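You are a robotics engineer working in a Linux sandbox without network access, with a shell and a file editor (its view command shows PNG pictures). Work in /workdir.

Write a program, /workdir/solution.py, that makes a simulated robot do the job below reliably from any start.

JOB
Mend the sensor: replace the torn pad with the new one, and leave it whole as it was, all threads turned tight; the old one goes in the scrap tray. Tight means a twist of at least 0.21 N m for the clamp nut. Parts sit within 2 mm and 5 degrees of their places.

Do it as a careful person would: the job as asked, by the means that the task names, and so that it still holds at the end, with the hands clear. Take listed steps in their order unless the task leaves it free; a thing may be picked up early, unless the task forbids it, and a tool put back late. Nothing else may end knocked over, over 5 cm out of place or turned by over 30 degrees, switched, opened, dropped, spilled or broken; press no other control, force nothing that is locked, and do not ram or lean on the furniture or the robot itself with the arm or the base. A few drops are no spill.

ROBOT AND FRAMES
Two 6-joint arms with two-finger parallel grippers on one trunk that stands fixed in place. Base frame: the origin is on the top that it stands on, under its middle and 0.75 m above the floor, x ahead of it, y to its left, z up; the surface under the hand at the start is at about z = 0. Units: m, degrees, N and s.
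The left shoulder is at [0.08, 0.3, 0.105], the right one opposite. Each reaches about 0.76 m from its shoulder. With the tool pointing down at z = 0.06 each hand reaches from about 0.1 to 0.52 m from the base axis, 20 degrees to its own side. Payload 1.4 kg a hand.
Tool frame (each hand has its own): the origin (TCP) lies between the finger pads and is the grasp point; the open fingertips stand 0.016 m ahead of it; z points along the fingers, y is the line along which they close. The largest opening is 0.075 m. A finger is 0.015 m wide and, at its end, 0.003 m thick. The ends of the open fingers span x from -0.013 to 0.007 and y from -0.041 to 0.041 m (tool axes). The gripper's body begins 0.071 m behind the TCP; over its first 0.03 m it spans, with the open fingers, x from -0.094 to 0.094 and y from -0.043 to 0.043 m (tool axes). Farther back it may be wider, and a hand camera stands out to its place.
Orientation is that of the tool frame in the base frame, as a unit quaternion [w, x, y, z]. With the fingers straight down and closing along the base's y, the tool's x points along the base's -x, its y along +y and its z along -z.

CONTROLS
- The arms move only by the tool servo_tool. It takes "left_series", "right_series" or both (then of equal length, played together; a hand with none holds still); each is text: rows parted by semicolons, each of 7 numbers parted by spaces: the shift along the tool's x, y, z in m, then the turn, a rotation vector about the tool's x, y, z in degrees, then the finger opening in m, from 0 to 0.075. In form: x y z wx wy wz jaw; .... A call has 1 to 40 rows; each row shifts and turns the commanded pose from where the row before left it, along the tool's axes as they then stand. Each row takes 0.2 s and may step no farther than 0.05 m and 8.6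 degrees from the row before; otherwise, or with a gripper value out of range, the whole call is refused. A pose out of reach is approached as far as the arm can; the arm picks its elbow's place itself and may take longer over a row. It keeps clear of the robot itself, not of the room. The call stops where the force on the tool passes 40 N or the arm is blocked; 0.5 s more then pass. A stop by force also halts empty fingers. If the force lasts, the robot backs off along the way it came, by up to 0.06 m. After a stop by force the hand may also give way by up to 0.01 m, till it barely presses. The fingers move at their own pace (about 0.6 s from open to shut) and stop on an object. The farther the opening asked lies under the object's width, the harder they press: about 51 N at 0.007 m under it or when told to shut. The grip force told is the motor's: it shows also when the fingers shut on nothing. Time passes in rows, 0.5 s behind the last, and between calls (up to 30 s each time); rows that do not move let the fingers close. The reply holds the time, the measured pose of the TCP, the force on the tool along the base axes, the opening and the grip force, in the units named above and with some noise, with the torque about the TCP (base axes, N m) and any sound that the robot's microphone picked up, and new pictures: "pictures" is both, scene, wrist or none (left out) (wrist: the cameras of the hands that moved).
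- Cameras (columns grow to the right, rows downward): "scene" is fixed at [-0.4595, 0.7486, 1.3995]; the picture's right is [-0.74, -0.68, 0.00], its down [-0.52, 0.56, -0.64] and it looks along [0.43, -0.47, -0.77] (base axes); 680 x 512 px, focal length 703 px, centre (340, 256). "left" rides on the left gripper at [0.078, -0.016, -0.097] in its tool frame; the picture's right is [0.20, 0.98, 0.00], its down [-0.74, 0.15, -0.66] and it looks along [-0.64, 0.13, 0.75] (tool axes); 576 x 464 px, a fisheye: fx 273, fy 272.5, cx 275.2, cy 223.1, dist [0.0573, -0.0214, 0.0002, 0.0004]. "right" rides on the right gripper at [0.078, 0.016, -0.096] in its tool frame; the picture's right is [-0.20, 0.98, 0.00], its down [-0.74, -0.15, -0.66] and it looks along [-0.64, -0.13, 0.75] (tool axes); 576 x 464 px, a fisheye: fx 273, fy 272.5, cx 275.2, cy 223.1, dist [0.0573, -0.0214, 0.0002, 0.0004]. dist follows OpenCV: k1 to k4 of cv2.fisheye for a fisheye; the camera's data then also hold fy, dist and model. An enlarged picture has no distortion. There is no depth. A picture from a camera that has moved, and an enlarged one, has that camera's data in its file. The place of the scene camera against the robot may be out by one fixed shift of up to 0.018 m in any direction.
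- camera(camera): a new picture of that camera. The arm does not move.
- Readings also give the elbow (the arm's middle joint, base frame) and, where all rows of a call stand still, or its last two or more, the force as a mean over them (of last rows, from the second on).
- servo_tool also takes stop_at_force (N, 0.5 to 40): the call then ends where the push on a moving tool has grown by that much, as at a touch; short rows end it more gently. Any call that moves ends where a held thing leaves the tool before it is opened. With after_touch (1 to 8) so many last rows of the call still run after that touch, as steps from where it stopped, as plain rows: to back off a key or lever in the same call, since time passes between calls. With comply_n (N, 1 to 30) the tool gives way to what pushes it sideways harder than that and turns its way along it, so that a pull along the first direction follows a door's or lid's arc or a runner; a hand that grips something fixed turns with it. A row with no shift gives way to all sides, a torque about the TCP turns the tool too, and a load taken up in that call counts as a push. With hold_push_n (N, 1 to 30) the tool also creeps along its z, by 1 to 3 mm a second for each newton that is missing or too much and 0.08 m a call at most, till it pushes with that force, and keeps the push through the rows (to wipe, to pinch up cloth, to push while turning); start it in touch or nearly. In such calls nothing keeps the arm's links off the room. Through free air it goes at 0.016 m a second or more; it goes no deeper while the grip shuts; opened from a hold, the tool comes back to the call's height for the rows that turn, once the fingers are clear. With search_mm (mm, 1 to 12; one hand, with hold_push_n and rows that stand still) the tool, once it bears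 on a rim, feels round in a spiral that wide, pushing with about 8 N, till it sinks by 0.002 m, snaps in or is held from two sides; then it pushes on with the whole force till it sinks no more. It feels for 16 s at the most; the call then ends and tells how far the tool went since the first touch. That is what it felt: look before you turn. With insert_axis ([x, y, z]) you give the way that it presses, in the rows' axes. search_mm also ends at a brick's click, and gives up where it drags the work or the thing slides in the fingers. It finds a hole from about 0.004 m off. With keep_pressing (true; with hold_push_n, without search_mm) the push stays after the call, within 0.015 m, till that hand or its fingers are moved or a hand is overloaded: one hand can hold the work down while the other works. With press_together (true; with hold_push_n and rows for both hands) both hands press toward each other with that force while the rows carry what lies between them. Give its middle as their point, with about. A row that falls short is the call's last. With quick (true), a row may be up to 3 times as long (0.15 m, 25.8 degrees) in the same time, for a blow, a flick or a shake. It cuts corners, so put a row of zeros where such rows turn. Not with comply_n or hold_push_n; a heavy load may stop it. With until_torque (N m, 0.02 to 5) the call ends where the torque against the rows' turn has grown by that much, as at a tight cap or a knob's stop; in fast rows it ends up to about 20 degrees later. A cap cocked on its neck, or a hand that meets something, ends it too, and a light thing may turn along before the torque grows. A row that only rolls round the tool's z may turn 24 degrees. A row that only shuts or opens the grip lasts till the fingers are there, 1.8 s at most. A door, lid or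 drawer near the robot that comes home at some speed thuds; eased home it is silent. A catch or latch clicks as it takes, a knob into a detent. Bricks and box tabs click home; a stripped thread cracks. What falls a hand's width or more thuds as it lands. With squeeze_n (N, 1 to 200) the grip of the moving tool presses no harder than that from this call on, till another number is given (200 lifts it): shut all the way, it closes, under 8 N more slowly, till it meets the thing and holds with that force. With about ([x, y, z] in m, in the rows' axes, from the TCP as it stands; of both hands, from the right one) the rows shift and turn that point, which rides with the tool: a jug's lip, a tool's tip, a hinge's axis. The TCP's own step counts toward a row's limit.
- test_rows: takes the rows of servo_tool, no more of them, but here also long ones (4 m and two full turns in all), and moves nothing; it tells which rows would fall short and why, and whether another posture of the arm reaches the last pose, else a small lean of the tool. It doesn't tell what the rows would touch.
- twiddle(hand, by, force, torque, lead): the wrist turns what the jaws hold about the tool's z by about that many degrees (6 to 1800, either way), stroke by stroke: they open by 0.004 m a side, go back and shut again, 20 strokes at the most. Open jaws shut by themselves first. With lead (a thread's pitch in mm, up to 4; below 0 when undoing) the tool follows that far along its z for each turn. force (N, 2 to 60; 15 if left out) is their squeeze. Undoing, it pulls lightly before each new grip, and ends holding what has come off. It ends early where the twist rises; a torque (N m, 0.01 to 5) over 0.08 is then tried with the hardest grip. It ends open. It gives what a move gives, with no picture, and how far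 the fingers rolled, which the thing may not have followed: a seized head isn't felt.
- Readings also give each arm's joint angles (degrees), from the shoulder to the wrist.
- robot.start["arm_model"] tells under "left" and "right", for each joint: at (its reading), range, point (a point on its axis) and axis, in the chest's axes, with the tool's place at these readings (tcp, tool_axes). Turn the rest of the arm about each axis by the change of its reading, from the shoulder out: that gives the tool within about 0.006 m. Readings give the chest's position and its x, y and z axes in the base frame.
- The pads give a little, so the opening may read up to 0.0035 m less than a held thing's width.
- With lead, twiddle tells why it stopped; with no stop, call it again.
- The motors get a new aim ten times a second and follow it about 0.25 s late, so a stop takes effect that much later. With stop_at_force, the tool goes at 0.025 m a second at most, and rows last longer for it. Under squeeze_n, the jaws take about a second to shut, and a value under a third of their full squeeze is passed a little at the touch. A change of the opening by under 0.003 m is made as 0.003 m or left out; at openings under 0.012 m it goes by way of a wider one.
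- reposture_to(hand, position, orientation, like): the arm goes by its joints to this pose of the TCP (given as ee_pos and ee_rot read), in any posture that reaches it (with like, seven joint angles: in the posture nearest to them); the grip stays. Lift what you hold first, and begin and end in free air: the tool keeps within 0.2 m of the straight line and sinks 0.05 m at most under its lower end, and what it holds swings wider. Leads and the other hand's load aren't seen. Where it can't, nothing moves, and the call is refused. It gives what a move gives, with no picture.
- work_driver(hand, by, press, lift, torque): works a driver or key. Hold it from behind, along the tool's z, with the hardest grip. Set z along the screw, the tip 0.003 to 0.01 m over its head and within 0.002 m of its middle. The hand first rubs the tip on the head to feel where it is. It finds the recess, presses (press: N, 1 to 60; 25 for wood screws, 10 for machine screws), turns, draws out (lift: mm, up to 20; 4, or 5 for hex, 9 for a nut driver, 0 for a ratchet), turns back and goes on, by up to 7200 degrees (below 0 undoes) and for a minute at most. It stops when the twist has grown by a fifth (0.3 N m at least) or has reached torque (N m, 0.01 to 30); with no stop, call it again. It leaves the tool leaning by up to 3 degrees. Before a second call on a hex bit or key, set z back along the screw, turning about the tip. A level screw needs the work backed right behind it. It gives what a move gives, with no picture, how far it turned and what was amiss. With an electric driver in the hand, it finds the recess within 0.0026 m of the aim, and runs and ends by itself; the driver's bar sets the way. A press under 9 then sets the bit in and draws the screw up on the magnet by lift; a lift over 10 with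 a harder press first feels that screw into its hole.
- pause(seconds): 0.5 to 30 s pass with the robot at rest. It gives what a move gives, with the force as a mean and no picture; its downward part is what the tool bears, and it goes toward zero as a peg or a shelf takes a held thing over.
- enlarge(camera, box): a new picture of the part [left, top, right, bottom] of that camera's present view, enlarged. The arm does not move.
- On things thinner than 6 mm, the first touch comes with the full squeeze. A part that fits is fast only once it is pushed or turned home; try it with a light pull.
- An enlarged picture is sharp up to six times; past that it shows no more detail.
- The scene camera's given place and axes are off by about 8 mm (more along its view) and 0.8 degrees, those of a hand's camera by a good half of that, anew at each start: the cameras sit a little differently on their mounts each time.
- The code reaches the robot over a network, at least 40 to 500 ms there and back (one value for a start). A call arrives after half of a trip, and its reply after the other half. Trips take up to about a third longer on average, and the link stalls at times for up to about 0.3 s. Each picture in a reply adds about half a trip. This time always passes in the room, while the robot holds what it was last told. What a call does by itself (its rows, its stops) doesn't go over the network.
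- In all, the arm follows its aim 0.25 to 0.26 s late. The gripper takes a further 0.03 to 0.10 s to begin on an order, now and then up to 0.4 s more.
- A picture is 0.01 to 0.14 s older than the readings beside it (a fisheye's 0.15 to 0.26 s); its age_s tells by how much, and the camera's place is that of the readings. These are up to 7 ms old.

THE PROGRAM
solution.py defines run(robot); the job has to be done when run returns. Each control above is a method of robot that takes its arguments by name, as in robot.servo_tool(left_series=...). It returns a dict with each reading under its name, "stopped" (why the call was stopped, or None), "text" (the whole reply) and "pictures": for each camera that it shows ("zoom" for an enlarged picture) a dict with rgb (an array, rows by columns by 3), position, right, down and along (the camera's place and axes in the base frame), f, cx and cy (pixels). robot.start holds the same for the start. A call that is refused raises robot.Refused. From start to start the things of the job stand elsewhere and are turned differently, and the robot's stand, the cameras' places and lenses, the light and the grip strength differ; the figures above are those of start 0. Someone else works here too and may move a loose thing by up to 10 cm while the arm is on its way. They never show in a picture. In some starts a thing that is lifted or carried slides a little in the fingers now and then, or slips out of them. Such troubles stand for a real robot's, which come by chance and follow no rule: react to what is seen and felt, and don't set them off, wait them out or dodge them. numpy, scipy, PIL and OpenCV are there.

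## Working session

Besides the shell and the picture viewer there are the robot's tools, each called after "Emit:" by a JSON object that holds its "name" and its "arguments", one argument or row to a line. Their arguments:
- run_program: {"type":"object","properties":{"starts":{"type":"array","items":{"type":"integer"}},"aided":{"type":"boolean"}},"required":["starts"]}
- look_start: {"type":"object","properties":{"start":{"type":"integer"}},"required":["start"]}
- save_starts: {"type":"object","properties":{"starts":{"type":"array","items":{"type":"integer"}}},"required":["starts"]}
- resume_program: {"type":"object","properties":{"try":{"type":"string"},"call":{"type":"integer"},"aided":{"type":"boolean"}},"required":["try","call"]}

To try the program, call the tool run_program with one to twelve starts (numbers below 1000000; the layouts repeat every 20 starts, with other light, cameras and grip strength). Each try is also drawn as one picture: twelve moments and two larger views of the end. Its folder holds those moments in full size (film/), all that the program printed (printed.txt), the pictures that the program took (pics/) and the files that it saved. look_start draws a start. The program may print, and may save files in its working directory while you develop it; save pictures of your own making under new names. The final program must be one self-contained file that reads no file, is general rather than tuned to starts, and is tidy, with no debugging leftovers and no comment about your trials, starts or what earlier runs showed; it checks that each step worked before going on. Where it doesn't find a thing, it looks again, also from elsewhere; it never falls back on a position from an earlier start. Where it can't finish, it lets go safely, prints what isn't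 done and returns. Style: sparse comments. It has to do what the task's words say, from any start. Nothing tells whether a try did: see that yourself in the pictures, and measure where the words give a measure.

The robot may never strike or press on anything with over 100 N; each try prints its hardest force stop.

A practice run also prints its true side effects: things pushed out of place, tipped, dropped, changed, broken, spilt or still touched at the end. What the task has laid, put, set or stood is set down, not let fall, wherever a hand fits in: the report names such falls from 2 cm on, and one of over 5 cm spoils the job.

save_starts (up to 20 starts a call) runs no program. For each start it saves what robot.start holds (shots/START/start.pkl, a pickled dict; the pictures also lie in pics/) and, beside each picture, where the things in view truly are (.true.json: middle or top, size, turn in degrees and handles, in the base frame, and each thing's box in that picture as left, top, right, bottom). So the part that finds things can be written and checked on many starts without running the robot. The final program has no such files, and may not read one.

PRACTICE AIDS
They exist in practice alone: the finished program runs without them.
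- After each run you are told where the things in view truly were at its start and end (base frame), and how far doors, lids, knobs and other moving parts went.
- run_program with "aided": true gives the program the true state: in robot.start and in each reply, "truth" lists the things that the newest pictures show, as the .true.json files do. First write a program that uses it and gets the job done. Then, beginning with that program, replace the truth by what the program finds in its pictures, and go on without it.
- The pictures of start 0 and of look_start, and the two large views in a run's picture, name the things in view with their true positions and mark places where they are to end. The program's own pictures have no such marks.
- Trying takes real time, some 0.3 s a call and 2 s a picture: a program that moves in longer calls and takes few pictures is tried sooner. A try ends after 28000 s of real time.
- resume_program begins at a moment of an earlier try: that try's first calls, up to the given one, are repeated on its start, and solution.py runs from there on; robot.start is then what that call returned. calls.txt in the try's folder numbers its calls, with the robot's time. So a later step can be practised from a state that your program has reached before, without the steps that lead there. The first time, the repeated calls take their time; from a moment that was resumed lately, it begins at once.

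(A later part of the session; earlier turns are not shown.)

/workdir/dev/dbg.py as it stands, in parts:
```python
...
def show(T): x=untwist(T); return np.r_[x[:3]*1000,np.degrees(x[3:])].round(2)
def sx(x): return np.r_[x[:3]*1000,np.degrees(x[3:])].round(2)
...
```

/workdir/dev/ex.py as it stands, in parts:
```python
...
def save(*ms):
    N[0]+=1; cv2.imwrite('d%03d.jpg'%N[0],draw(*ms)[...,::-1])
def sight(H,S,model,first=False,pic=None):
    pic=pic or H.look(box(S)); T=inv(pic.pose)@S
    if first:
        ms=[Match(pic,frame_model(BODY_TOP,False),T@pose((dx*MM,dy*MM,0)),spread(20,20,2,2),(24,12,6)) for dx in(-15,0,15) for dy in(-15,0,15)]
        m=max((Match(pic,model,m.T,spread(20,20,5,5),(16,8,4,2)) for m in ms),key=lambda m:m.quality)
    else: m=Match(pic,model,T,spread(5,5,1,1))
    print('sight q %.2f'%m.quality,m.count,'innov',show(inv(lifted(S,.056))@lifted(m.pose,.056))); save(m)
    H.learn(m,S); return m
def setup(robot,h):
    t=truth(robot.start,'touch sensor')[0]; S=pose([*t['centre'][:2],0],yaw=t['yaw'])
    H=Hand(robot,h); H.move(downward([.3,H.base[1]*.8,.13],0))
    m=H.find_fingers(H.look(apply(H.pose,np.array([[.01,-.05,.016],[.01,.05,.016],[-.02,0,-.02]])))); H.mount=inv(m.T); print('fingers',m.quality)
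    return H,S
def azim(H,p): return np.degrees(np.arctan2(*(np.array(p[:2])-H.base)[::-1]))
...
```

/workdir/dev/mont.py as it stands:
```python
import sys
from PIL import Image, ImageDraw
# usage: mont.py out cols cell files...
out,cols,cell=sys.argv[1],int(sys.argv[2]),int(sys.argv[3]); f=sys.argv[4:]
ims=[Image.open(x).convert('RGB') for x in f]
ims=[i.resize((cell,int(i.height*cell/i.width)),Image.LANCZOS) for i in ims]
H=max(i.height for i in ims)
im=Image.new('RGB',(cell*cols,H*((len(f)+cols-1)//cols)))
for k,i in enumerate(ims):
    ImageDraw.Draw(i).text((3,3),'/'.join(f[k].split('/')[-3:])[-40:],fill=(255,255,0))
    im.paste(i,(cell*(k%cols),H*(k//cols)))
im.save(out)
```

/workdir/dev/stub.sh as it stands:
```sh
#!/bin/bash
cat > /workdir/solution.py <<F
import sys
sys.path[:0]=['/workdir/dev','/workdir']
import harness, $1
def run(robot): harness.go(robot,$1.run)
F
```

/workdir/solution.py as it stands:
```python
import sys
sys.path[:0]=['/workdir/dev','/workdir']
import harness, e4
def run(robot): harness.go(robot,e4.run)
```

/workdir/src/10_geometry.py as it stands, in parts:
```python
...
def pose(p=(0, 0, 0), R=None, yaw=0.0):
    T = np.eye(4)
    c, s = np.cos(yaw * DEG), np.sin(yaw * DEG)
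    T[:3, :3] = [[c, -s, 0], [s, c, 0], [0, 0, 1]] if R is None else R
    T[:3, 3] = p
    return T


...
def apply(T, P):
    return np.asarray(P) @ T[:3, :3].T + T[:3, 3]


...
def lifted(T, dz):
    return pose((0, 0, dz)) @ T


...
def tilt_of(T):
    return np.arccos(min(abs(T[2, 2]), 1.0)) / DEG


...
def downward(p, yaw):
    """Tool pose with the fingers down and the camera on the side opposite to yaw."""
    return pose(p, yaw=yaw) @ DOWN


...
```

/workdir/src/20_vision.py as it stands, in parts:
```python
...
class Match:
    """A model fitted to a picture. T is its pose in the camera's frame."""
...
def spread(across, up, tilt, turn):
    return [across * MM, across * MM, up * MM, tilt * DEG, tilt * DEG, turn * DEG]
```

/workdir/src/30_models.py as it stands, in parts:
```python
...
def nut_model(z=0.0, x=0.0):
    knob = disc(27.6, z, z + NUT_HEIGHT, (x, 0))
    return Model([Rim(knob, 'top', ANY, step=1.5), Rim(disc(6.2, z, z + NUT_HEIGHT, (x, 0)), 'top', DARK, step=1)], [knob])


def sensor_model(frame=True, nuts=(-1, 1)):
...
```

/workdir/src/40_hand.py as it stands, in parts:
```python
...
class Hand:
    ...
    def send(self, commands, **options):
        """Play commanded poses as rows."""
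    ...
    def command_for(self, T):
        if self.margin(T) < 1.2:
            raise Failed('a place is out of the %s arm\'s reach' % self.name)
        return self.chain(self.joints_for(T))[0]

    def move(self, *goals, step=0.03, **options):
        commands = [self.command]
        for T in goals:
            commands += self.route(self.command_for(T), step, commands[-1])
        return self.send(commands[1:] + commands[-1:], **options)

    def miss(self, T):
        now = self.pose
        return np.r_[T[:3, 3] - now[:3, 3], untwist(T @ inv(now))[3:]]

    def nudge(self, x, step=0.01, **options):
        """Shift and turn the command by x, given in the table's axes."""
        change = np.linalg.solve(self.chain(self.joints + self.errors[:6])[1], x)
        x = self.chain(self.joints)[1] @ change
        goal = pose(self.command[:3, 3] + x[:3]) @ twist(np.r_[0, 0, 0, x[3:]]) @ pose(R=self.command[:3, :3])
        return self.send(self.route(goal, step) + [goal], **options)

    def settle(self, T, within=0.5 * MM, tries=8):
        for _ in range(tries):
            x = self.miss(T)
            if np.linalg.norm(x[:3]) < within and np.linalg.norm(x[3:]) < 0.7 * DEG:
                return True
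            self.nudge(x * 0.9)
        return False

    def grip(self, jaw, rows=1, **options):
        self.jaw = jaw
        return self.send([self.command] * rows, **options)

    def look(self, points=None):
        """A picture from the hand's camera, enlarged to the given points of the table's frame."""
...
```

View /workdir/dev/z.png

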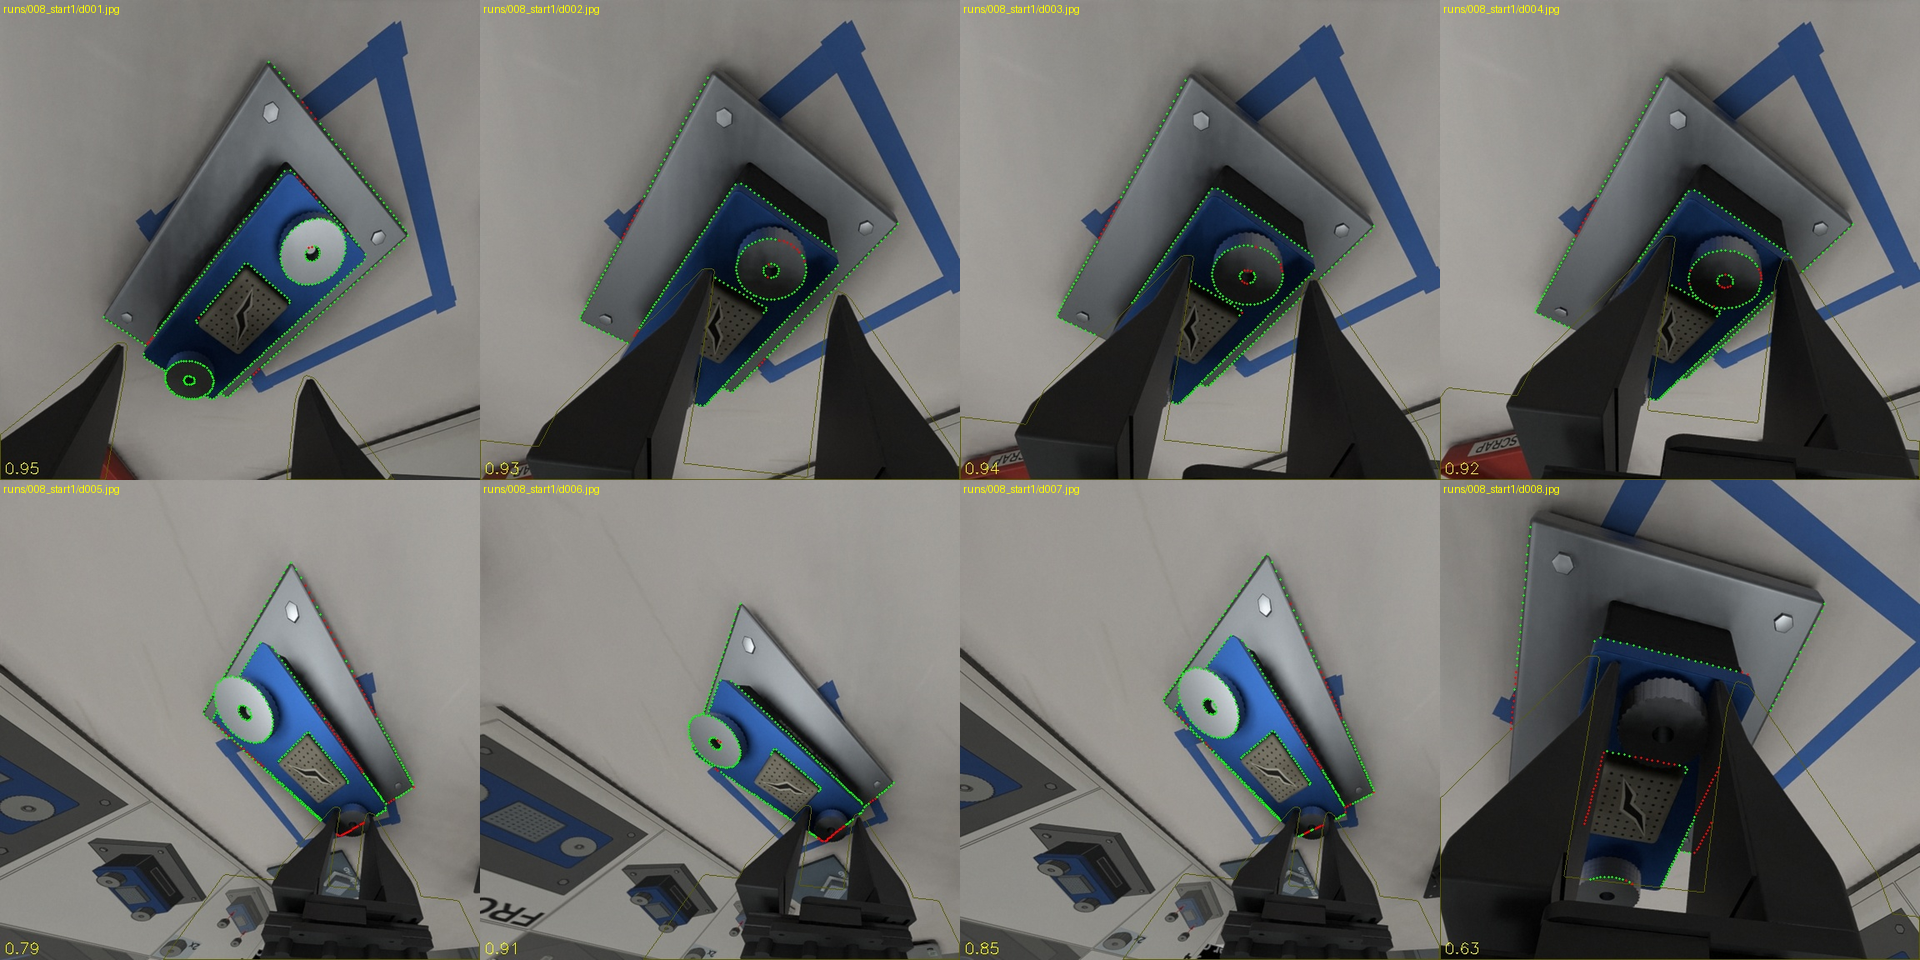

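```bash
cd /workdir; cat runs/008_start1/out.txt | cut -c1-400; ls runs runs/008_start1; cat shots/1/pics/*scene*.true.json | head -c 4000; nproc
```

```text
fingers 0.9882352941176471
sight q 0.95 413 innov [-9.96  6.12  2.3  -0.66  2.42 -1.9 ]
False [-0.86 -0.44 -0.27 -0.02  0.18 -0.05]
sight q 0.93 314 innov [ 0.1  -0.27 -0.4  -0.09  0.02  0.24]
[-1.11 -0.67 -0.65 -0.03  0.25  0.17]
False [-0.3   0.46 -0.57  0.14  0.04 -0.19]
sight q 0.94 298 innov [ 0.71 -0.72  0.02  0.04 -0.02 -0.1 ]
[-0.77 -0.39 -0.57  0.12 -0.   -0.29]
True [-0.11  0.12  0.04  0.02  0.04 -0.03]
sight q 0.92 265 innov [ 0.69 -0.62 -0.32  0.02  0.01 -0.14]
[-0.4  -0.68 -0.26  0.02  0.03 -0.14]
True [ 0.02  0.23  0.04  0.03  0.03 -0.04] 31
clock: 79.7 | left_contact_force: [-1.0, 1.1, -0.1] | left_torque: [-0.14, -0.12, -0.04] | left_width: 0.0273 | left_grip_force: 13.3 | right_contact_force: [0.3, -0.8, -1.6] | right_torque: [0.01, 0.02, 0.0] | right_width: 0.075 | right_grip_force: 0.0 | fingers rolled: -104.0 | strokes: 6 | stopped: the arm has no room for the strokes
['stopped', 'text', 'clock', 'left_ee_pos', 'left_ee_rot', 'left_contact_force', 'left_torque', 'left_width', 'left_grip_force', 'left_joint angles', 'left_elbow', 'right_ee_pos', 'right_ee_rot', 'right_contact_force', 'right_torque', 'right_width', 'right_grip_force', 'right_joint angles', 'right_elbow', 'chest position', 'chest axes', 'fingers rolled', 'strokes', 'truth', 'pictures']
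[  -2.27   -1.01    0.33   -0.85    1.09 -106.37] [ 38.7   5.3 110.5  67.5  91.1  95.3]
  truth [('pad', [0.337, 0.244, 0.017], 40.0, 0), ('clamp frame', [0.265, 0.044, 0.052], -73.0, 0), ('clamp nut', [0.252, 0.087, 0.063], 28.0, 0), ('clamp nut', [0.279, 0.0, 0.063], -73.0, 0), ('torn pad', [0.265, 0.043, 0.052], -73.0, 0)]
sight q 0.79 302 innov [ 1.32  0.01  0.08 -0.48  0.12  0.08]
[  -1.3    -2.2     0.48   -0.5     1.4  -106.29]
clock: 142.4 | left_contact_force: [1.5, -1.0, 1.7] | left_mean force: [1.29, -1.13, 0.46] | left_torque: [-0.03, 0.01, 0.0] | left_width: 0.0423 | left_grip_force: 0.1 | right_contact_force: [-0.2, 0.2, 0.1] | right_mean force: [0.2, -0.07, -0.12] | right_torque: [0.03, -0.01, -0.03] | right_width: 0.075 | right_grip_force: 0.1 | fingers rolled: -300.0 | strokes: 5
['stopped', 'text', 'clock', 'left_ee_pos', 'left_ee_rot', 'left_contact_force', 'left_mean force', 'left_torque', 'left_width', 'left_grip_force', 'left_joint angles', 'left_elbow', 'right_ee_pos', 'right_ee_rot', 'right_contact_force', 'right_mean force', 'right_torque', 'right_width', 'right_grip_force', 'right_joint angles', 'right_elbow', 'chest position', 'chest axes', 'fingers rolled', 'str
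[  1.52   0.04   1.53   1.44   0.86 -96.53] [ 39.    5.3 110.9  65.4  90.6  85.9]
  truth [('pad', [0.337, 0.244, 0.017], 40.0, 0), ('clamp frame', [0.265, 0.044, 0.052], -73.0, 0), ('clamp nut', [0.252, 0.087, 0.064], -47.0, 0), ('clamp nut', [0.279, 0.0, 0.063], -73.0, 0), ('torn pad', [0.265, 0.043, 0.052], -73.0, 0)]
sight q 0.91 252 innov [-0.52  0.42 -0.02  0.15  0.07  0.14]
[  1.51   0.52   1.56   1.36   0.68 -96.44]
clock: 171.1 | left_contact_force: [1.8, -2.5, 2.0] | left_torque: [0.09, 0.03, -0.06] | left_width: 0.027 | left_grip_force: 12.5 | right_contact_force: [-0.1, 0.4, -0.4] | right_torque: [-0.01, -0.01, -0.01] | right_width: 0.075 | right_grip_force: 0.1 | fingers rolled: -10.0 | strokes: 3 | stopped: the arm has no room for the strokes
['stopped', 'text', 'clock', 'left_ee_pos', 'left_ee_rot', 'left_contact_force', 'left_torque', 'left_width', 'left_grip_force', 'left_joint angles', 'left_elbow', 'right_ee_pos', 'right_ee_rot', 'right_contact_force', 'right_torque', 'right_width', 'right_grip_force', 'right_joint angles', 'right_elbow', 'chest position', 'chest axes', 'fingers rolled', 'strokes', 'truth', 'pictures']
[  -0.9    -1.87    2.5     0.2     2.21 -110.26] [ 39.4   4.2 112.1  66.4  92.   99.9]
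  truth [('pad', [0.337, 0.244, 0.017], 40.0, 0), ('clamp frame', [0.265, 0.044, 0.052], -73.0, 0), ('clamp nut', [0.252, 0.088, 0.064], -39.0, 0), ('clamp nut', [0.279, 0.0, 0.063], -73.0, 0), ('torn pad', [0.265, 0.043, 0.052], -73.0, 0)]
sight q 0.85 329 innov [ 0.09  0.95  0.19 -0.28 -0.01  0.56]
[  -0.11   -1.66    2.67    0.29    2.38 -109.92]
clock: 213.1 | left_contact_force: [-4.0, 0.6, 0.4] | left_torque: [0.01, -0.09, -0.05] | left_width: 0.0447 | left_grip_force: 1.0 | right_contact_force: [0.9, -0.9, -0.3] | right_torque: [-0.04, -0.01, 0.01] | right_width: 0.075 | right_grip_force: 0.0 | fingers rolled: 0.0 | strokes: 0 | stopped: the grip shut on nothing
['stopped', 'text', 'clock', 'left_ee_pos', 'left_ee_rot', 'left_contact_force', 'left_torque', 'left_width', 'left_grip_force', 'left_joint angles', 'left_elbow', 'right_ee_pos', 'right_ee_rot', 'right_contact_force', 'right_torque', 'right_width', 'right_grip_force', 'right_joint angles', 'right_elbow', 'chest position', 'chest axes', 'fingers rolled', 'strokes', 'truth', 'pictures']
[ 5.22 -4.28  2.84 -1.49  0.63 20.44] [ 50.5  14.8 100.2  68.4  91.5 -19.3]
  truth [('pad', [0.337, 0.244, 0.017], 40.0, 0), ('clamp frame', [0.265, 0.044, 0.052], -73.0, 0), ('clamp nut', [0.252, 0.088, 0.064], -39.0, 0), ('clamp nut', [0.279, 0.0, 0.063], -73.0, 0), ('torn pad', [0.265, 0.043, 0.052], -73.0, 0)]
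sight q 0.63 111 innov [-0.64  0.2   0.25 -0.02 -0.47 -0.54]
[ 5.5  -2.9   2.66 -1.75  0.44 19.99]
real 303 s
runs:
002_start1
003_start1
004_start1
004_start19
005_start16
006_start4
007_start1
008_start1

runs/008_start1:
calls.txt
d001.jpg
d002.jpg
d003.jpg
d004.jpg
d005.jpg
d006.jpg
d007.jpg
d008.jpg
film
film.png
log.pkl
out.txt
pics
printed.txt
solution.py
{"time_s": 0.0, "things": [{"name": "touch sensor", "centre": [0.265, 0.044, 0.032], "size": [0.16, 0.11, 0.064], "yaw": -73.0, "tilt": 0, "foot_top_z": [0.0, 0.065], "box": [252, 279, 389, 391]}, {"name": "pad", "centre": [0.337, 0.244, 0.017], "size": [0.05, 0.04, 0.018], "yaw": 40.0, "tilt": 0, "foot_top_z": [0.008, 0.026], "box": [269, 209, 302, 239]}, {"name": "clamp frame", "centre": [0.265, 0.044, 0.052], "size": [0.12, 0.054, 0.008], "yaw": -73.0, "tilt": 0, "foot_top_z": [0.048, 0.056], "box": [274, 280, 366, 351]}, {"name": "clamp nut", "centre": [0.252, 0.087, 0.063], "size": [0.028, 0.028, 0.015], "yaw": -73.0, "tilt": 0, "foot_top_z": [0.055, 0.07], "box": [282, 282, 303, 302]}, {"name": "clamp nut", "centre": [0.279, 0.0, 0.063], "size": [0.028, 0.028, 0.015], "yaw": -73.0, "tilt": 0, "foot_top_z": [0.055, 0.07], "box": [336, 314, 357, 336]}, {"name": "torn pad", "centre": [0.265, 0.044, 0.052], "size": [0.05, 0.04, 0.018], "yaw": -73.0, "tilt": 0, "foot_top_z": [0.043, 0.061], "box": [302, 297, 337, 328]}, {"name": "scrap", "top": [0.369, -0.233, 0.004], "size": [0.134, 0.104], "yaw": -106.0}, {"name": "kitting board", "centre": [0.373, 0.248, 0.004], "size": [0.14, 0.14, 0.008], "yaw": -90.0, "tilt": 0, "foot_top_z": [0.0, 0.008], "box": [245, 175, 363, 263]}, {"name": "scrap tray", "centre": [0.369, -0.233, 0.013], "size": [0.14, 0.11, 0.025], "yaw": -106.0, "tilt": 0, "foot_top_z": [0.0, 0.025],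 "box": [496, 379, 582, 506]}, {"name": "small white box", "centre": [0.531, 0.401, 0.034], "size": [0.068, 0.068, 0.068], "yaw": -90.0, "tilt": 0, "foot_top_z": [0.0, 0.068], "box": [302, 96, 355, 149]}, {"name": "leaflet", "centre": [0.565, 0.089, 0.133], "size": [0.42, 0.193, 0.265], "yaw": -91.0, "tilt": 0, "foot_top_z": [0.0, 0.265], "box": [335, 8, 635, 316]}, {"name": "violet test lamp", "centre": [0.486, -0.536, 0.042], "size": [0.072, 0.122, 0.083], "yaw": 142.0, "tilt": 0, "foot_top_z": [0.0, 0.083]}, {"name": "test lamp switch", "centre": [0.467, -0.561, 0.03], "handles": [[0.475, -0.551, 0.029]], "moves": "turns", "axis": [-0.79, 0.62, 0.0], "pivot": [0.467, -0.561, 0.028], "now": 7.0, "shut_open": [-7.0, 7.0]}, {"name": "tracker power switch", "centre": [0.495, -0.7, 0.051], "handles": [[0.483, -0.7, 0.054]], "moves": "turns", "axis": [0.0, -1.0, 0.0], "pivot": [0.495, -0.7, 0.049], "now": -7.0, "shut_open": [-7.0, 7.0]}, {"name": "mailer box lid", "centre": [0.79, -0.097, 0.075], "handles": [[0.681, -0.095, 0.03]], "moves": "turns", "axis": [0.02, 1.0, 0.0], "pivot": [0.959, -0.101, 0.082], "now": -0.0, "shut_open": [0.0, 125.0], "box": [573, 90, 680, 272]}]}2
```

```bash
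cd /workdir; cat > dev/e5.py <<'E'
from ex import *
def nuts(r): return [(t['centre'],t['yaw'],t['tilt']) for t in r.get('truth',[]) if t['name']=='clamp nut']
def arc(H,p,z0,z1,a0,a1,step=15):
    n=int(abs(a1-a0)/step)+1
    return [H.command_for(downward([*p[:2],z0+(z1-z0)*k],a0+(a1-a0)*k)) for k in np.arange(1,n+1)/n]
def st(H,p,r,tag):
    T=H.pose; print(tag,'t%.1f'%r['clock'],'xyz',((T[:3,3]-[p[0],p[1],0])*1000).round(1),'tilt %.1f'%tilt_of(T),'w %.1f'%(H.width*1000),'g',r['left_grip_force'],'F',H.force,'M',r['left_torque'],r['stopped'] or '', r.get('sound',''))
def run(robot):
    H,S=setup(robot,'left'); M=sensor_model()
    p=apply(S,[-STUD_X*MM,0,0]); az=azim(H,p)
    H.move(downward([*S[:2,3],.13],az)); sight(H,S,M,True)
    H.jaw=.040
    z=.0615+TIP
    for a in (85,0,-85):
        H.move(downward([*p[:2],z+.02],az+a)); sight(H,S,M)
    G=downward([*p[:2],z],az-85); H.move(G); sight(H,S,M); print(H.settle(G),sx(H.miss(G)),robot.n)
    for k in range(24):
        r=H.grip(.025); st(H,p,r,'%d close'%k)
        r=H.send(arc(H,p,z,z+.0005,az-85,az+85),quick=True); z+=.0005; st(H,p,r,'  turn')
        z0=H.pose[2,3]; c=H.command
        r=H.send([lifted(c,.003),lifted(c,.006),lifted(c,.006),lifted(c,.006)]); st(H,p,r,'  pull')
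        rise=H.pose[2,3]-z0
        if rise>.004: print('FREE',robot.n); break
        r=H.send([c,c],pictures='wrist'); print('   ',nuts(r))
        r=H.grip(.040)
        r=H.send(arc(H,p,z,z,az+85,az-85,24),quick=True); st(H,p,r,'  back')
    r=H.move(lifted(H.pose,.02),pictures='wrist'); st(H,p,r,'up'); print(nuts(r)); sight(H,S,sensor_model(nuts=(1,)))
E
dev/stub.sh e5
```

```text
(no output)
```

Emit:
{"name": "run_program", "arguments": {
  "starts": [1],
  "aided": true
}}

```text
start 1: the program ran to its end; ended at 181 s after 115 calls; force stops 0; side effects: ts nut0 is still touched; picture: runs/009_start1/film.png
truly, at the start (base frame, m): touch sensor middle [0.265, 0.044, 0.032], turned -73.0 degrees; pad middle [0.337, 0.244, 0.017], turned 40.0 degrees; clamp frame middle [0.265, 0.044, 0.052], turned -73.0 degrees; clamp nut middle [0.252, 0.087, 0.063], turned -73.0 degrees; clamp nut middle [0.279, 0.0, 0.063], turned -73.0 degrees; torn pad middle [0.265, 0.044, 0.052], turned -73.0 degrees; scrap top [0.369, -0.233, 0.004], turned -106.0 degrees; kitting board middle [0.373, 0.248, 0.004], turned -90.0 degrees; scrap tray middle [0.369, -0.233, 0.013], turned -106.0 degrees; small white box middle [0.531, 0.401, 0.034], turned -90.0 degrees; leaflet middle [0.565, 0.089, 0.133], turned -91.0 degrees; violet test lamp middle [0.486, -0.536, 0.042], turned 142.0 degrees; test lamp switch middle [0.467, -0.561, 0.03], turned to 7.0 degrees (shut -7.0, open 7.0); tracker power switch middle [0.495, -0.7, 0.051], turned to -7.0 degrees (shut -7.0, open 7.0); mailer box lid middle [0.79, -0.097, 0.075], turned to -0.0 degrees (shut 0.0, open 125.0)
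truly, at the end (base frame, m): touch sensor middle [0.267, 0.045, 0.032], turned -74.0 degrees; clamp frame middle [0.267, 0.045, 0.052], turned -74.0 degrees; clamp nut middle [0.256, 0.085, 0.092], turned 16.0 degrees; clamp nut middle [0.28, 0.001, 0.063], turned -74.0 degrees; torn pad middle [0.267, 0.045, 0.052], turned -74.0 degrees; scrap top [0.369, -0.233, 0.004], turned -106.0 degrees; scrap tray middle [0.369, -0.233, 0.013], turned -106.0 degrees; kitting board middle [0.373, 0.248, 0.004], turned -90.0 degrees; violet test lamp middle [0.486, -0.536, 0.042], turned 142.0 degrees; test lamp switch middle [0.467, -0.561, 0.03], turned to 7.0 degrees (shut -7.0, open 7.0); leaflet middle [0.565, 0.089, 0.133], turned -91.0 degrees; tracker power switch middle [0.495, -0.7, 0.051], turned to -7.0 degrees (shut -7.0, open 7.0); small white box middle [0.531, 0.401, 0.034], turned -90.0 degrees; mailer box lid middle [0.79, -0.097, 0.075], turned to -0.0 degrees (shut 0.0, open 125.0)
truly, parts that move: test lamp switch turns from -7 (shut) to 7 (open) degrees: 7 at the start, 7 to 7 on the way, 7 at the end; tracker power switch turns from -7 (shut) to 7 (open) degrees: -7 at the start, -7 to -7 on the way, -7 at the end; mailer box lid turns from 0 (shut) to 125 (open) degrees: -0 at the start, -0 to -0 on the way, -0 at the end
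```

```bash
cd /workdir; cat runs/009_start1/out.txt | cut -c1-220; python3 dev/mont.py dev/z.png 3 576 runs/009_start1/d00[2-7].jpg
```

```text
fingers 0.9882352941176471
sight q 0.95 412 innov [-10.21   6.19   2.09  -0.7    2.5   -1.9 ]
sight q 0.94 341 innov [ 2.38 -0.59 -0.32 -0.2  -0.07  0.91]
sight q 0.90 301 innov [-1.26 -1.24  0.14  0.2   0.01 -1.56]
sight q 0.97 305 innov [ 2.88  1.18  2.11  0.29 -0.54 -0.44]
sight q 0.95 286 innov [-1.4   1.76 -1.38  0.11  0.05  0.88]
False [ 0.77  0.21  0.06  0.07 -0.26  0.15] 20
0 close t26.3 xyz [ 0.2 -0.6 77.4] tilt 0.2 w 27.2 g 22.0 F [-2.8  4.1 -0.2] M [-0.18, -0.04, -0.03]  
  turn t29.5 xyz [-1.  -0.4 77.5] tilt 0.9 w 27.2 g 21.5 F [ 1.3 -1.9  0.3] M [-0.25, -0.09, -0.02]  
  pull t30.9 xyz [ 0.1  0.9 78.9] tilt 0.6 w 27.2 g 22.1 F [ -4.2   1.2 -14.3] M [-0.06, 0.11, -0.04]  
    [([0.253, 0.089, 0.063], 96.0, 0), ([0.279, 0.001, 0.063], -74.0, 0)]
  back t34.9 xyz [-1.3  2.2 79.1] tilt 0.4 w 40.0 g 0.1 F [ 2.6 -2.5  2.1] M [0.03, -0.01, 0.01]  
1 close t36.1 xyz [ 1.1 -0.7 78.9] tilt 0.3 w 27.2 g 21.4 F [ 2.9 -4.5  1.7] M [0.14, 0.09, 0.06]  
  turn t39.0 xyz [-0.2  0.  78.4] tilt 0.5 w 27.2 g 21.6 F [ 1.7 -0.2  4.2] M [-0.19, -0.1, -0.03]  
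  pull t40.4 xyz [-0.2 -0.1 79. ] tilt 0.3 w 27.2 g 21.7 F [ -4.    3.4 -12. ] M [-0.11, 0.05, -0.08]  
    [([0.253, 0.089, 0.064], -115.0, 0), ([0.279, 0.001, 0.063], -74.0, 0)]
  back t45.0 xyz [-2.8  0.8 77.1] tilt 0.6 w 40.0 g 0.0 F [ 1.6 -2.8  0.8] M [0.04, -0.02, 0.0]  
2 close t46.2 xyz [ 0.2 -1.8 76.8] tilt 0.3 w 27.0 g 21.5 F [ 2.9 -3.3  1.2] M [0.17, 0.1, 0.03]  
  turn t49.2 xyz [ 0.9  1.2 77.8] tilt 0.5 w 26.9 g 21.2 F [ 3.1 -1.5 -2.9] M [-0.2, 0.01, -0.06]  
  pull t50.6 xyz [ 1.6  1.3 79. ] tilt 0.7 w 26.9 g 20.9 F [ -5.3   2.4 -15.3] M [-0.05, 0.05, -0.05]  
    [([0.254, 0.089, 0.064], 29.0, 0), ([0.279, 0.001, 0.063], -74.0, 0)]
  back t55.0 xyz [-2.2  2.4 79.6] tilt 0.5 w 39.9 g 0.0 F [ 1.7 -2.7  0.5] M [0.06, -0.04, 0.02]  
3 close t56.2 xyz [ 0.8 -0.6 79.2] tilt 0.5 w 27.0 g 26.2 F [ 3.2 -2.7  2.1] M [0.15, 0.21, 0.05]  
  turn t59.2 xyz [-0.1  0.1 78.6] tilt 0.6 w 27.2 g 27.2 F [ 2.5 -0.2  4.9] M [-0.21, -0.16, -0.02]  
  pull t60.6 xyz [ 0.2 -0.  79.7] tilt 0.6 w 27.2 g 27.1 F [ -2.9   2.  -12.2] M [-0.19, 0.03, -0.07]  
    [([0.254, 0.089, 0.065], -178.0, 0), ([0.279, 0.001, 0.063], -74.0, 0)]
  back t65.4 xyz [ 1.2 -1.5 79.9] tilt 0.4 w 40.0 g 0.1 F [ 2.6 -3.   0.9] M [0.03, -0.03, 0.01]  
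4 close t66.5 xyz [ 0.8 -1.4 80.2] tilt 0.2 w 26.7 g 21.2 F [ 2.1 -1.5  0.5] M [0.08, 0.12, 0.11]  
  turn t69.6 xyz [ 0.4  0.6 79.6] tilt 0.7 w 26.6 g 21.2 F [ 3.2 -0.1  4. ] M [-0.16, -0.09, -0.04]  
  pull t70.9 xyz [ 0.3  0.6 80.6] tilt 0.1 w 26.6 g 21.4 F [ -5.5   4.  -14.2] M [-0.09, 0.2, -0.09]  
    [([0.254, 0.089, 0.065], -36.0, 0), ([0.279, 0.001, 0.063], -74.0, 0)]
  back t75.2 xyz [-2.1  1.6 79.2] tilt 0.8 w 39.6 g 0.1 F [ 2.3 -2.6  1.3] M [0.05, -0.02, 0.03]  
5 close t76.1 xyz [ 0.8 -1.1 78.8] tilt 0.4 w 26.7 g 17.2 F [ 0.4 -0.8  0.2] M [0.03, 0.04, 0.05]  
  turn t79.2 xyz [ 0.3 -0.1 78.7] tilt 0.2 w 26.7 g 16.7 F [2.4 0.  0.7] M [-0.18, -0.05, -0.02]  
  pull t80.5 xyz [ 1.1  0.1 81.2] tilt 0.3 w 26.7 g 16.2 F [ -4.8   2.7 -13.7] M [-0.06, 0.1, -0.1]  
    [([0.254, 0.089, 0.065], 106.0, 0), ([0.279, 0.001, 0.063], -74.0, 0)]
  back t85.2 xyz [-0.9 -0.5 80.4] tilt 0.2 w 39.8 g 0.0 F [ 2.4 -2.7  1.3] M [0.06, -0.02, -0.02]  
6 close t86.1 xyz [ 0.7 -1.9 80.2] tilt 0.2 w 26.6 g 16.8 F [ 0.4 -1.5  0.4] M [0.01, 0.0, 0.08]  
  turn t89.2 xyz [ 1.8  1.1 80.1] tilt 0.2 w 26.6 g 17.1 F [ 2.4 -0.7 -0.3] M [-0.3, -0.11, -0.1]  
  pull t90.5 xyz [ 1.6  1.1 81. ] tilt 0.5 w 26.6 g 17.3 F [ -0.8   1.7 -12.1] M [-0.11, 0.02, -0.06]  
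    [([0.254, 0.089, 0.066], -103.0, 0), ([0.279, 0.001, 0.063], -74.0, 0)]
  back t95.1 xyz [-2.  -0.1 82. ] tilt 0.2 w 39.6 g 0.1 F [ 2.6 -2.9  1.3] M [0.02, -0.01, 0.0]  
7 close t95.9 xyz [ 0.3 -2.  81.6] tilt 0.2 w 26.7 g 21.7 F [-2.6  4.8 -0.6] M [-0.06, -0.11, 0.08]  
  turn t98.9 xyz [ 1.4  0.5 81.2] tilt 0.2 w 26.6 g 21.0 F [2.7 1.3 3.7] M [-0.27, -0.08, -0.03]  
  pull t100.3 xyz [ 1.8  0.7 82.4] tilt 0.9 w 26.6 g 20.9 F [ -4.    3.1 -12.8] M [-0.1, 0.06, -0.06]  
    [([0.254, 0.089, 0.066], 20.0, 0), ([0.279, 0.001, 0.063], -74.0, 0)]
  back t104.9 xyz [-1.5 -0.8 80.4] tilt 0.3 w 39.6 g 0.1 F [ 2.1 -3.1  0.2] M [0.07, -0.05, 0.03]  
8 close t105.9 xyz [-0.  -2.5 80.6] tilt 0.1 w 26.7 g 23.0 F [ 2.4 -3.2  0.7] M [0.12, 0.07, 0.05]  
  turn t109.1 xyz [ 1.7  0.9 80.6] tilt 0.2 w 26.7 g 21.6 F [ 4.7 -1.2  1.3] M [-0.1, 0.03, -0.04]  
  pull t110.5 xyz [ 1.9  1.1 83. ] tilt 0.3 w 26.6 g 20.5 F [ -5.    4.1 -15. ] M [-0.01, 0.09, -0.02]  
    [([0.254, 0.089, 0.067], 141.0, 0), ([0.279, 0.001, 0.063], -74.0, 0)]
  back t114.7 xyz [-2.2 -0.9 83.4] tilt 0.2 w 39.5 g 0.0 F [ 2.3 -1.8  0.5] M [0.05, -0.01, 0.0]  
9 close t115.6 xyz [-0.1 -2.6 83.3] tilt 0.5 w 27.2 g 21.8 F [ 1.  -2.9  1.2] M [0.05, -0.06, 0.09]  
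  turn t118.7 xyz [ 2.   1.2 82.3] tilt 0.1 w 27.2 g 22.5 F [2.5 1.  5. ] M [-0.18, -0.05, -0.05]  
  pull t120.0 xyz [ 2.3  1.  83.1] tilt 0.5 w 27.2 g 22.7 F [ -4.7   5.  -12.4] M [-0.15, 0.01, -0.09]  
    [([0.254, 0.089, 0.067], -88.0, 0), ([0.279, 0.001, 0.063], -74.0, 0)]
  back t124.6 xyz [-1.2 -2.7 81.8] tilt 0.2 w 40.0 g 0.1 F [ 3.4 -3.7  1.2] M [0.11, -0.03, 0.03]  
10 close t125.8 xyz [-0.4 -3.3 81.8] tilt 0.2 w 26.5 g 21.0 F [-1.3  3.5 -0.4] M [0.05, 0.06, 0.03]  
  turn t128.8 xyz [ 2.2  1.5 81.6] tilt 0.4 w 26.5 g 21.0 F [ 2.7 -0.2  1.7] M [-0.24, -0.09, -0.06]  
  pull t130.2 xyz [ 2.6  1.8 82.7] tilt 0.5 w 26.5 g 20.2 F [ -3.5   3.  -14.8] M [-0.03, 0.08, -0.05]  
    [([0.254, 0.089, 0.067], 46.0, 0), ([0.279, 0.001, 0.063], -74.0, 0)]
  back t134.4 xyz [-1.6 -0.1 83. ] tilt 0.3 w 39.5 g 0.1 F [ 3.2 -4.   0.6] M [0.06, -0.01, 0.01]  
11 close t135.4 xyz [-0.  -2.2 82.5] tilt 0.4 w 26.6 g 16.1 F [-0.3  1.8 -0.9] M [0.04, -0.01, 0.06]  
  turn t138.4 xyz [ 1.5  1.1 82.3] tilt 0.5 w 26.6 g 16.8 F [ 3.2 -0.2  1.7] M [-0.25, -0.07, -0.03]  
  pull t139.8 xyz [ 1.7  1.  83.9] tilt 0.6 w 26.6 g 16.4 F [ -5.9   5.2 -14.3] M [0.0, 0.07, -0.06]  
    [([0.254, 0.089, 0.068], 169.0, 0), ([0.279, 0.001, 0.063], -74.0, 0)]
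  back t144.0 xyz [-1.9 -1.1 84.4] tilt 0.7 w 39.6 g 0.0 F [ 1.9 -2.5  0.5] M [0.08, -0.03, 0.0]  
12 close t145.0 xyz [-0.5 -3.2 83.6] tilt 0.6 w 26.7 g 21.5 F [ 4.  -3.3  0.8] M [0.06, 0.17, 0.06]  
  turn t148.0 xyz [ 1.9  1.6 83.7] tilt 0.7 w 26.7 g 21.1 F [ 4.3 -0.2  3. ] M [-0.13, -0.03, -0.07]  
  pull t149.4 xyz [ 2.3  2.1 85.1] tilt 0.7 w 26.6 g 19.9 F [ -5.2   4.6 -13.8] M [0.0, 0.02, -0.07]  
    [([0.254, 0.089, 0.068], -71.0, 0), ([0.279, 0.001, 0.063], -74.0, 0)]
  back t153.6 xyz [-2.4  2.  84. ] tilt 0.3 w 39.5 g 0.0 F [ 2.6 -2.5 -0.2] M [0.06, 0.0, 0.02]  
13 close t154.5 xyz [ 0.6 -1.1 84.1] tilt 0.5 w 26.9 g 21.5 F [ 3.8 -4.2  1.2] M [0.17, 0.07, 0.05]  
  turn t157.7 xyz [ 0.5  0.8 83.7] tilt 0.1 w 26.9 g 22.2 F [ 2.6 -0.2  1.4] M [-0.19, -0.06, -0.06]  
  pull t159.3 xyz [ 0.7  0.8 85.2] tilt 0.8 w 26.9 g 21.4 F [ -4.    4.9 -14.5] M [-0.05, 0.11, -0.09]  
    [([0.254, 0.089, 0.068], 75.0, 0), ([0.279, 0.001, 0.063], -74.0, 0)]
  back t163.5 xyz [-1.5  3.  84.1] tilt 0.7 w 39.9 g 0.0 F [ 2.3 -2.9  1.2] M [0.08, -0.01, -0.01]  
14 close t165.2 xyz [ 1.4 -0.2 83.6] tilt 0.2 w 26.7 g 17.0 F [-2.1  2.6  1.2] M [0.0, -0.06, 0.08]  
  turn t168.2 xyz [-0.1  0.6 83.3] tilt 0.2 w 26.7 g 17.1 F [ 3.  -1.2  1.2] M [-0.27, -0.09, -0.03]  
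  pull t169.5 xyz [ 0.7  0.7 85.6] tilt 0.5 w 26.7 g 16.6 F [ -3.7   1.6 -14.1] M [-0.07, 0.16, -0.08]  
    [([0.254, 0.089, 0.069], -127.0, 0), ([0.28, 0.001, 0.063], -74.0, 0)]
  back t174.2 xyz [-2.2  2.  84.7] tilt 0.5 w 39.8 g 0.0 F [ 2.2 -2.7  1.1] M [0.06, -0.09, -0.01]  
15 close t175.0 xyz [ 0.7 -0.7 84.4] tilt 0.3 w 26.7 g 21.2 F [ 3.  -4.7  1.4] M [-0.03, -0.13, 0.02]  
  turn t178.0 xyz [ 0.6  0.6 84.1] tilt 0.4 w 26.7 g 20.6 F [ 3.6 -0.5  3.8] M [-0.1, -0.04, -0.02]  
  pull t179.4 xyz [ 1.8 -0.8 88.4] tilt 0.3 w 26.7 g 21.3 F [ 0.6  0.7 -1.8] M [0.06, -0.04, -0.04]  
FREE 113
up t180.4 xyz [  4.4  -2.5 107.2] tilt 0.3 w 26.7 g 20.9 F [-1.4  2.4 -2.3] M [-0.02, -0.06, -0.06]  
[([0.257, 0.085, 0.092], 16.0, 1), ([0.28, 0.001, 0.063], -74.0, 0)]
sight q 0.87 314 innov [-2.35 -1.3  -0.23 -0.77  0.43 -0.91]
real 325 s
```

View /workdir/dev/z.png

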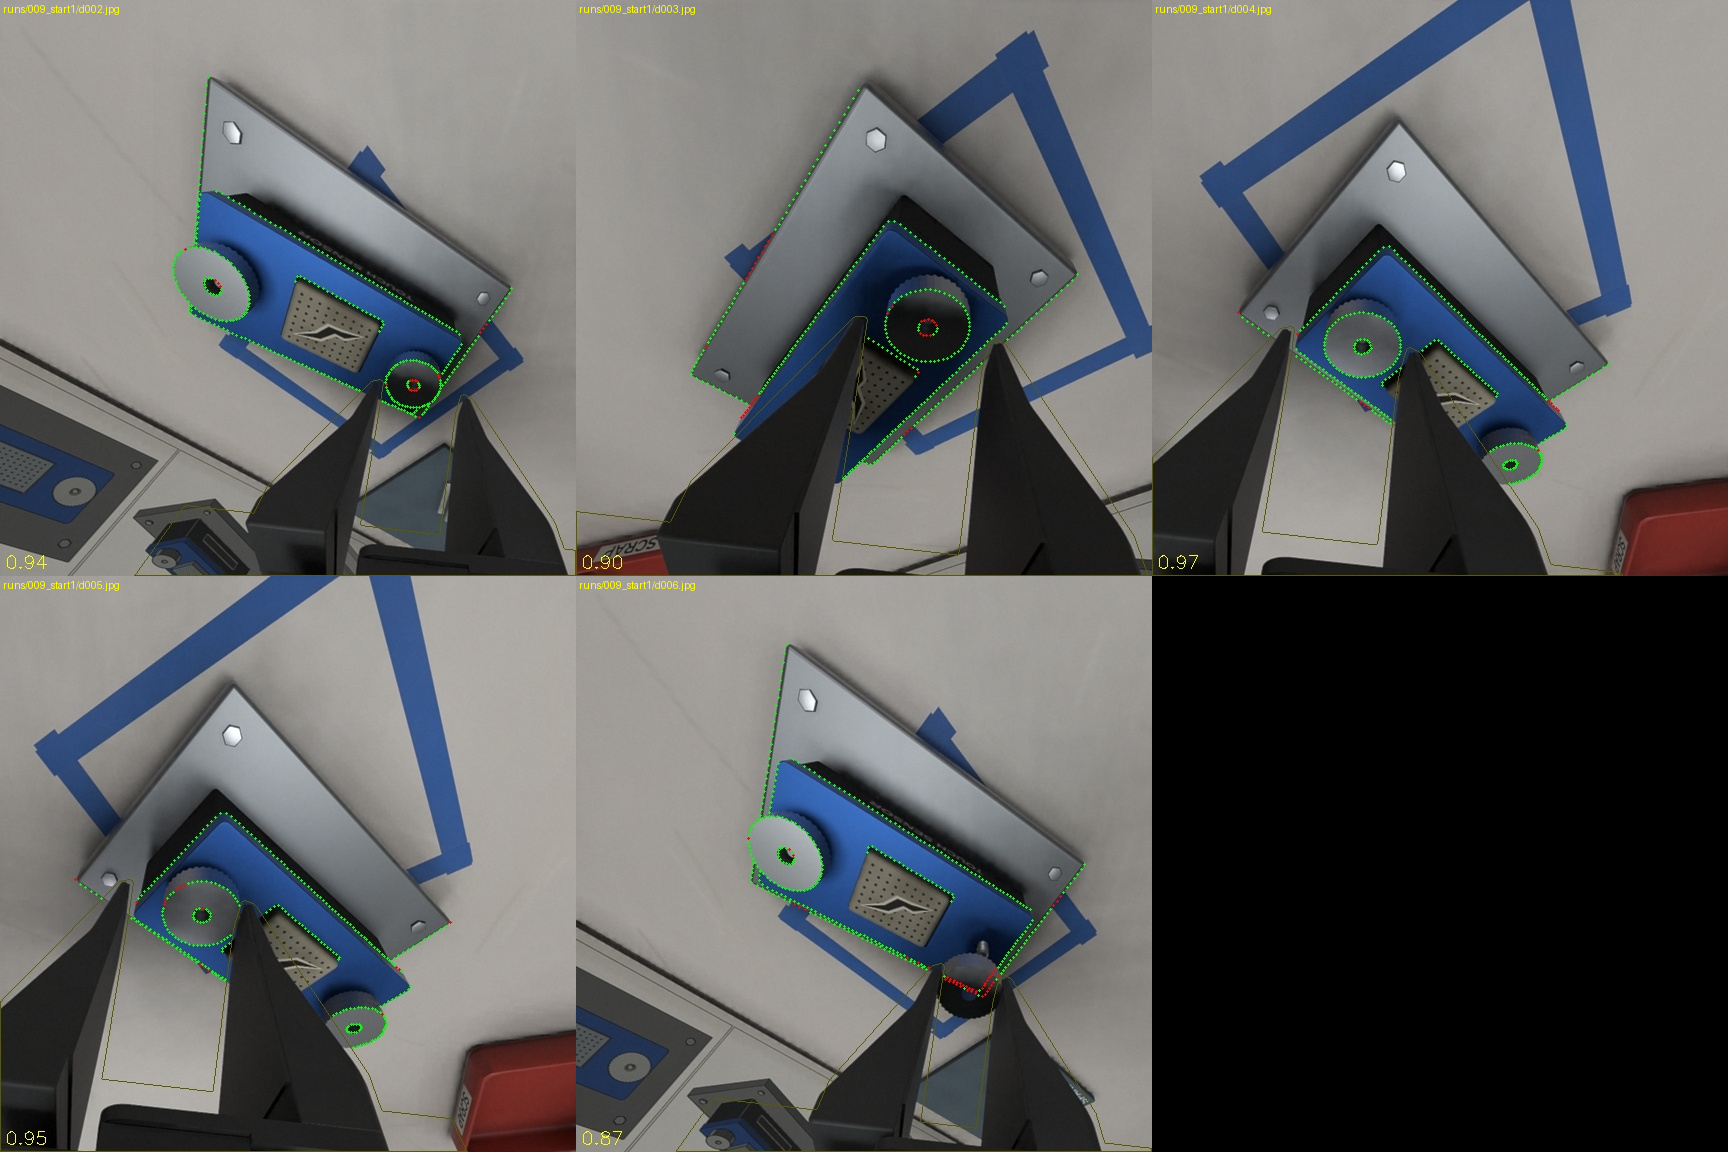

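```bash
cd /workdir; head -5 runs/009_start1/calls.txt | cut -c1-200; tail -4 runs/009_start1/calls.txt | cut -c1-200; ls -la --time-style=full-iso runs/004_start1 runs/004_start19 | cut -c30-
```

```text
1 1.7 s servo_tool
2 1.8 s enlarge
3 4.5 s servo_tool
4 4.6 s enlarge
5 8.9 s servo_tool
112 178.0 s servo_tool
113 179.4 s servo_tool
114 180.4 s servo_tool
115 180.5 s enlarge


 4096 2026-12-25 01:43:56.079263723 +0000 .
 4096 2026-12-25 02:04:20.987208714 +0000 ..
 1044 1970-01-01 00:00:00.000000000 +0000 calls.txt
 4096 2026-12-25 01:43:56.071263724 +0000 film
91992 1970-01-01 00:00:00.000000000 +0000 film.png
04860 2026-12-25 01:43:48.437597770 +0000 log.pkl
 4498 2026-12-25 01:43:48.437597770 +0000 out.txt
 4096 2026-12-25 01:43:45.517153762 +0000 pics
    0 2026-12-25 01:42:39.661027635 +0000 printed.txt
  112 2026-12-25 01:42:39.354789204 +0000 solution.py



 4096 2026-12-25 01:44:08.691263157 +0000 .
 4096 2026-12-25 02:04:20.987208714 +0000 ..
 1046 1970-01-01 00:00:00.000000000 +0000 calls.txt
 4096 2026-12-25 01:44:08.683263157 +0000 film
24002 1970-01-01 00:00:00.000000000 +0000 film.png
72670 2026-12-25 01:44:01.483879358 +0000 log.pkl
 4438 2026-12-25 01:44:01.483879358 +0000 out.txt
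 4096 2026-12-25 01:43:57.859194040 +0000 pics
    0 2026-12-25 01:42:39.748953420 +0000 printed.txt
  112 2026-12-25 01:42:39.427238851 +0000 solution.py
```

```bash
cd /workdir; cat > dev/harness.py <<'E'
"""Dev only: wraps the robot, logs every call and reply, sends prints to a file; can replay an earlier log."""
import pickle, sys, time, traceback, cv2, numpy as np, contextlib
def pack(r):
    o=dict(r); o['pictures']={}
    for k,p in (r.get('pictures') or {}).items():
        q=dict(p); q['rgb']=cv2.imencode('.png',np.ascontiguousarray(p['rgb']),[cv2.IMWRITE_PNG_COMPRESSION,1])[1]; o['pictures'][k]=q
    return o
def load(d):
    out=[]
    with open(d+'/log.pkl','rb') as f:
        while True:
            try: n,kw,r=pickle.load(f)
            except EOFError: break
            for p in r.get('pictures',{}).values(): p['rgb']=cv2.imdecode(p['rgb'],1)
            out.append((n,kw,r))
    return out
class Ended(BaseException): pass
class Proxy:
    def __init__(s,robot,script=()):
        s._r=robot; s._script=script; s.start=script[0][2] if script else robot.start
        s.Refused=robot.Refused if robot else ValueError; s._f=open('log.pkl','wb') if robot else None; s.n=0; s.clock=0
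        s._log('start',{},s.start)
    def _log(s,n,kw,r):
        if s._f: pickle.dump((n,kw,pack(r)),s._f); s._f.flush()
    def __getattr__(s,n):
        def g(**kw):
            if s.n+1<len(s._script):
                name,_,r=s._script[s.n+1]
                assert name==n,'replay differs at call %d: %s for %s'%(s.n+1,n,name)
                if s.n+2==len(s._script): print('--- live from here')
            elif s._r is None: raise Ended
            else: r=getattr(s._r,n)(**kw)
            s.n+=1; s.clock=r.get('clock',s.clock); s._log(n,kw,r); return r
        return g
def go(robot,fn,replay=None,upto=None):
    with open('out.txt','w',buffering=1) as f, contextlib.redirect_stdout(f):
        t=time.time()
        try: fn(Proxy(robot,load('/workdir/runs/'+replay)[:upto+1] if replay else ()))
        except Exception: traceback.print_exc(file=f); print('CRASH',file=sys.stderr)
        print('real %.0f s'%(time.time()-t))
E
cat > dev/stub.sh <<'E'
#!/bin/bash
# stub.sh MODULE [RUN CALL]
A=""; [ -n "$2" ] && A=",'$2',$3"
cat > /workdir/solution.py <<F
import sys
sys.path[:0]=['/workdir/dev','/workdir']
import harness, $1
def run(robot): harness.go(robot,$1.run$A)
F
E
echo "    return H,S" >> dev/e5.py
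cat > dev/e6.py <<'E'
from ex import *
import e5
from e5 import nuts,arc,st
def held(H,model,T_tool,sp,pic):
    m=Match(pic,model,inv(H.mount)@T_tool,sp,(16,8,4,2)); return m,H.mount@m.T
def run(robot):
    H,S=e5.run(robot); print('=====')
    p=apply(S,[-STUD_X*MM,0,0]); az=azim(H,p); M=sensor_model(nuts=(1,))
    H.move(downward([*p[:2],.12],az+40)); sight(H,S,M)
    pic=H.look(apply(S,np.array([[-60,-14,55],[-32,14,65]])*MM)); cv2.imwrite('stud.png',pic.rgb[...,::-1])
    H.move(downward([*p[:2],.094],az+85)); m=sight(H,S,M)
    pic=H.look(apply(H.pose,np.array([[-16,-16,4],[16,16,30],[16,-16,30],[-16,16,4]])*MM)); cv2.imwrite('held.png',pic.rgb[...,::-1])
    pic.blocked[:]=0
    m,N=held(H,nut_model(),pose((0,0,.021))@DOWN,spread(4,4,1,1),pic); save(m); print('nut in hand',m.quality,show(N@DOWN))
    n=N[:3,3]
    def G(z): T=downward([*p[:2],z],az+85); return T@pose(-n)
    H.move(G(.068)); sight(H,S,M); print(H.settle(G(.068)),sx(H.miss(G(.068))),robot.n)
    for k in range(12):
        r=H.nudge(np.r_[0,0,-.001,0,0,0],pictures='wrist' if k%3==2 else 'none'); st(H,p,r,'down %d'%k); print('   nut z %.1f'%(apply(H.pose,n)[2]*1000),nuts(r))
        if H.force[2]>9: break
    print(robot.n)
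    z=H.pose[2,3]-.001
    for k in range(18):
        if k: r=H.grip(.025); st(H,p,r,'%d close'%k)
        r=H.send(arc(H,p,z,z-.0005,az+85,az-85,12),quick=True,until_torque=.12,pictures='wrist'); z-=.00047; st(H,p,r,'  turn'); print('   ',nuts(r),robot.n)
        if r['stopped']: break
        r=H.grip(.046)
        r=H.send(arc(H,p,z,z,az-85,az+85,12),quick=True,pictures='wrist'); st(H,p,r,'  back'); print('   ',nuts(r))
    return H,S
E
dev/stub.sh e6 009_start1 115
```

```text
(no output)
```

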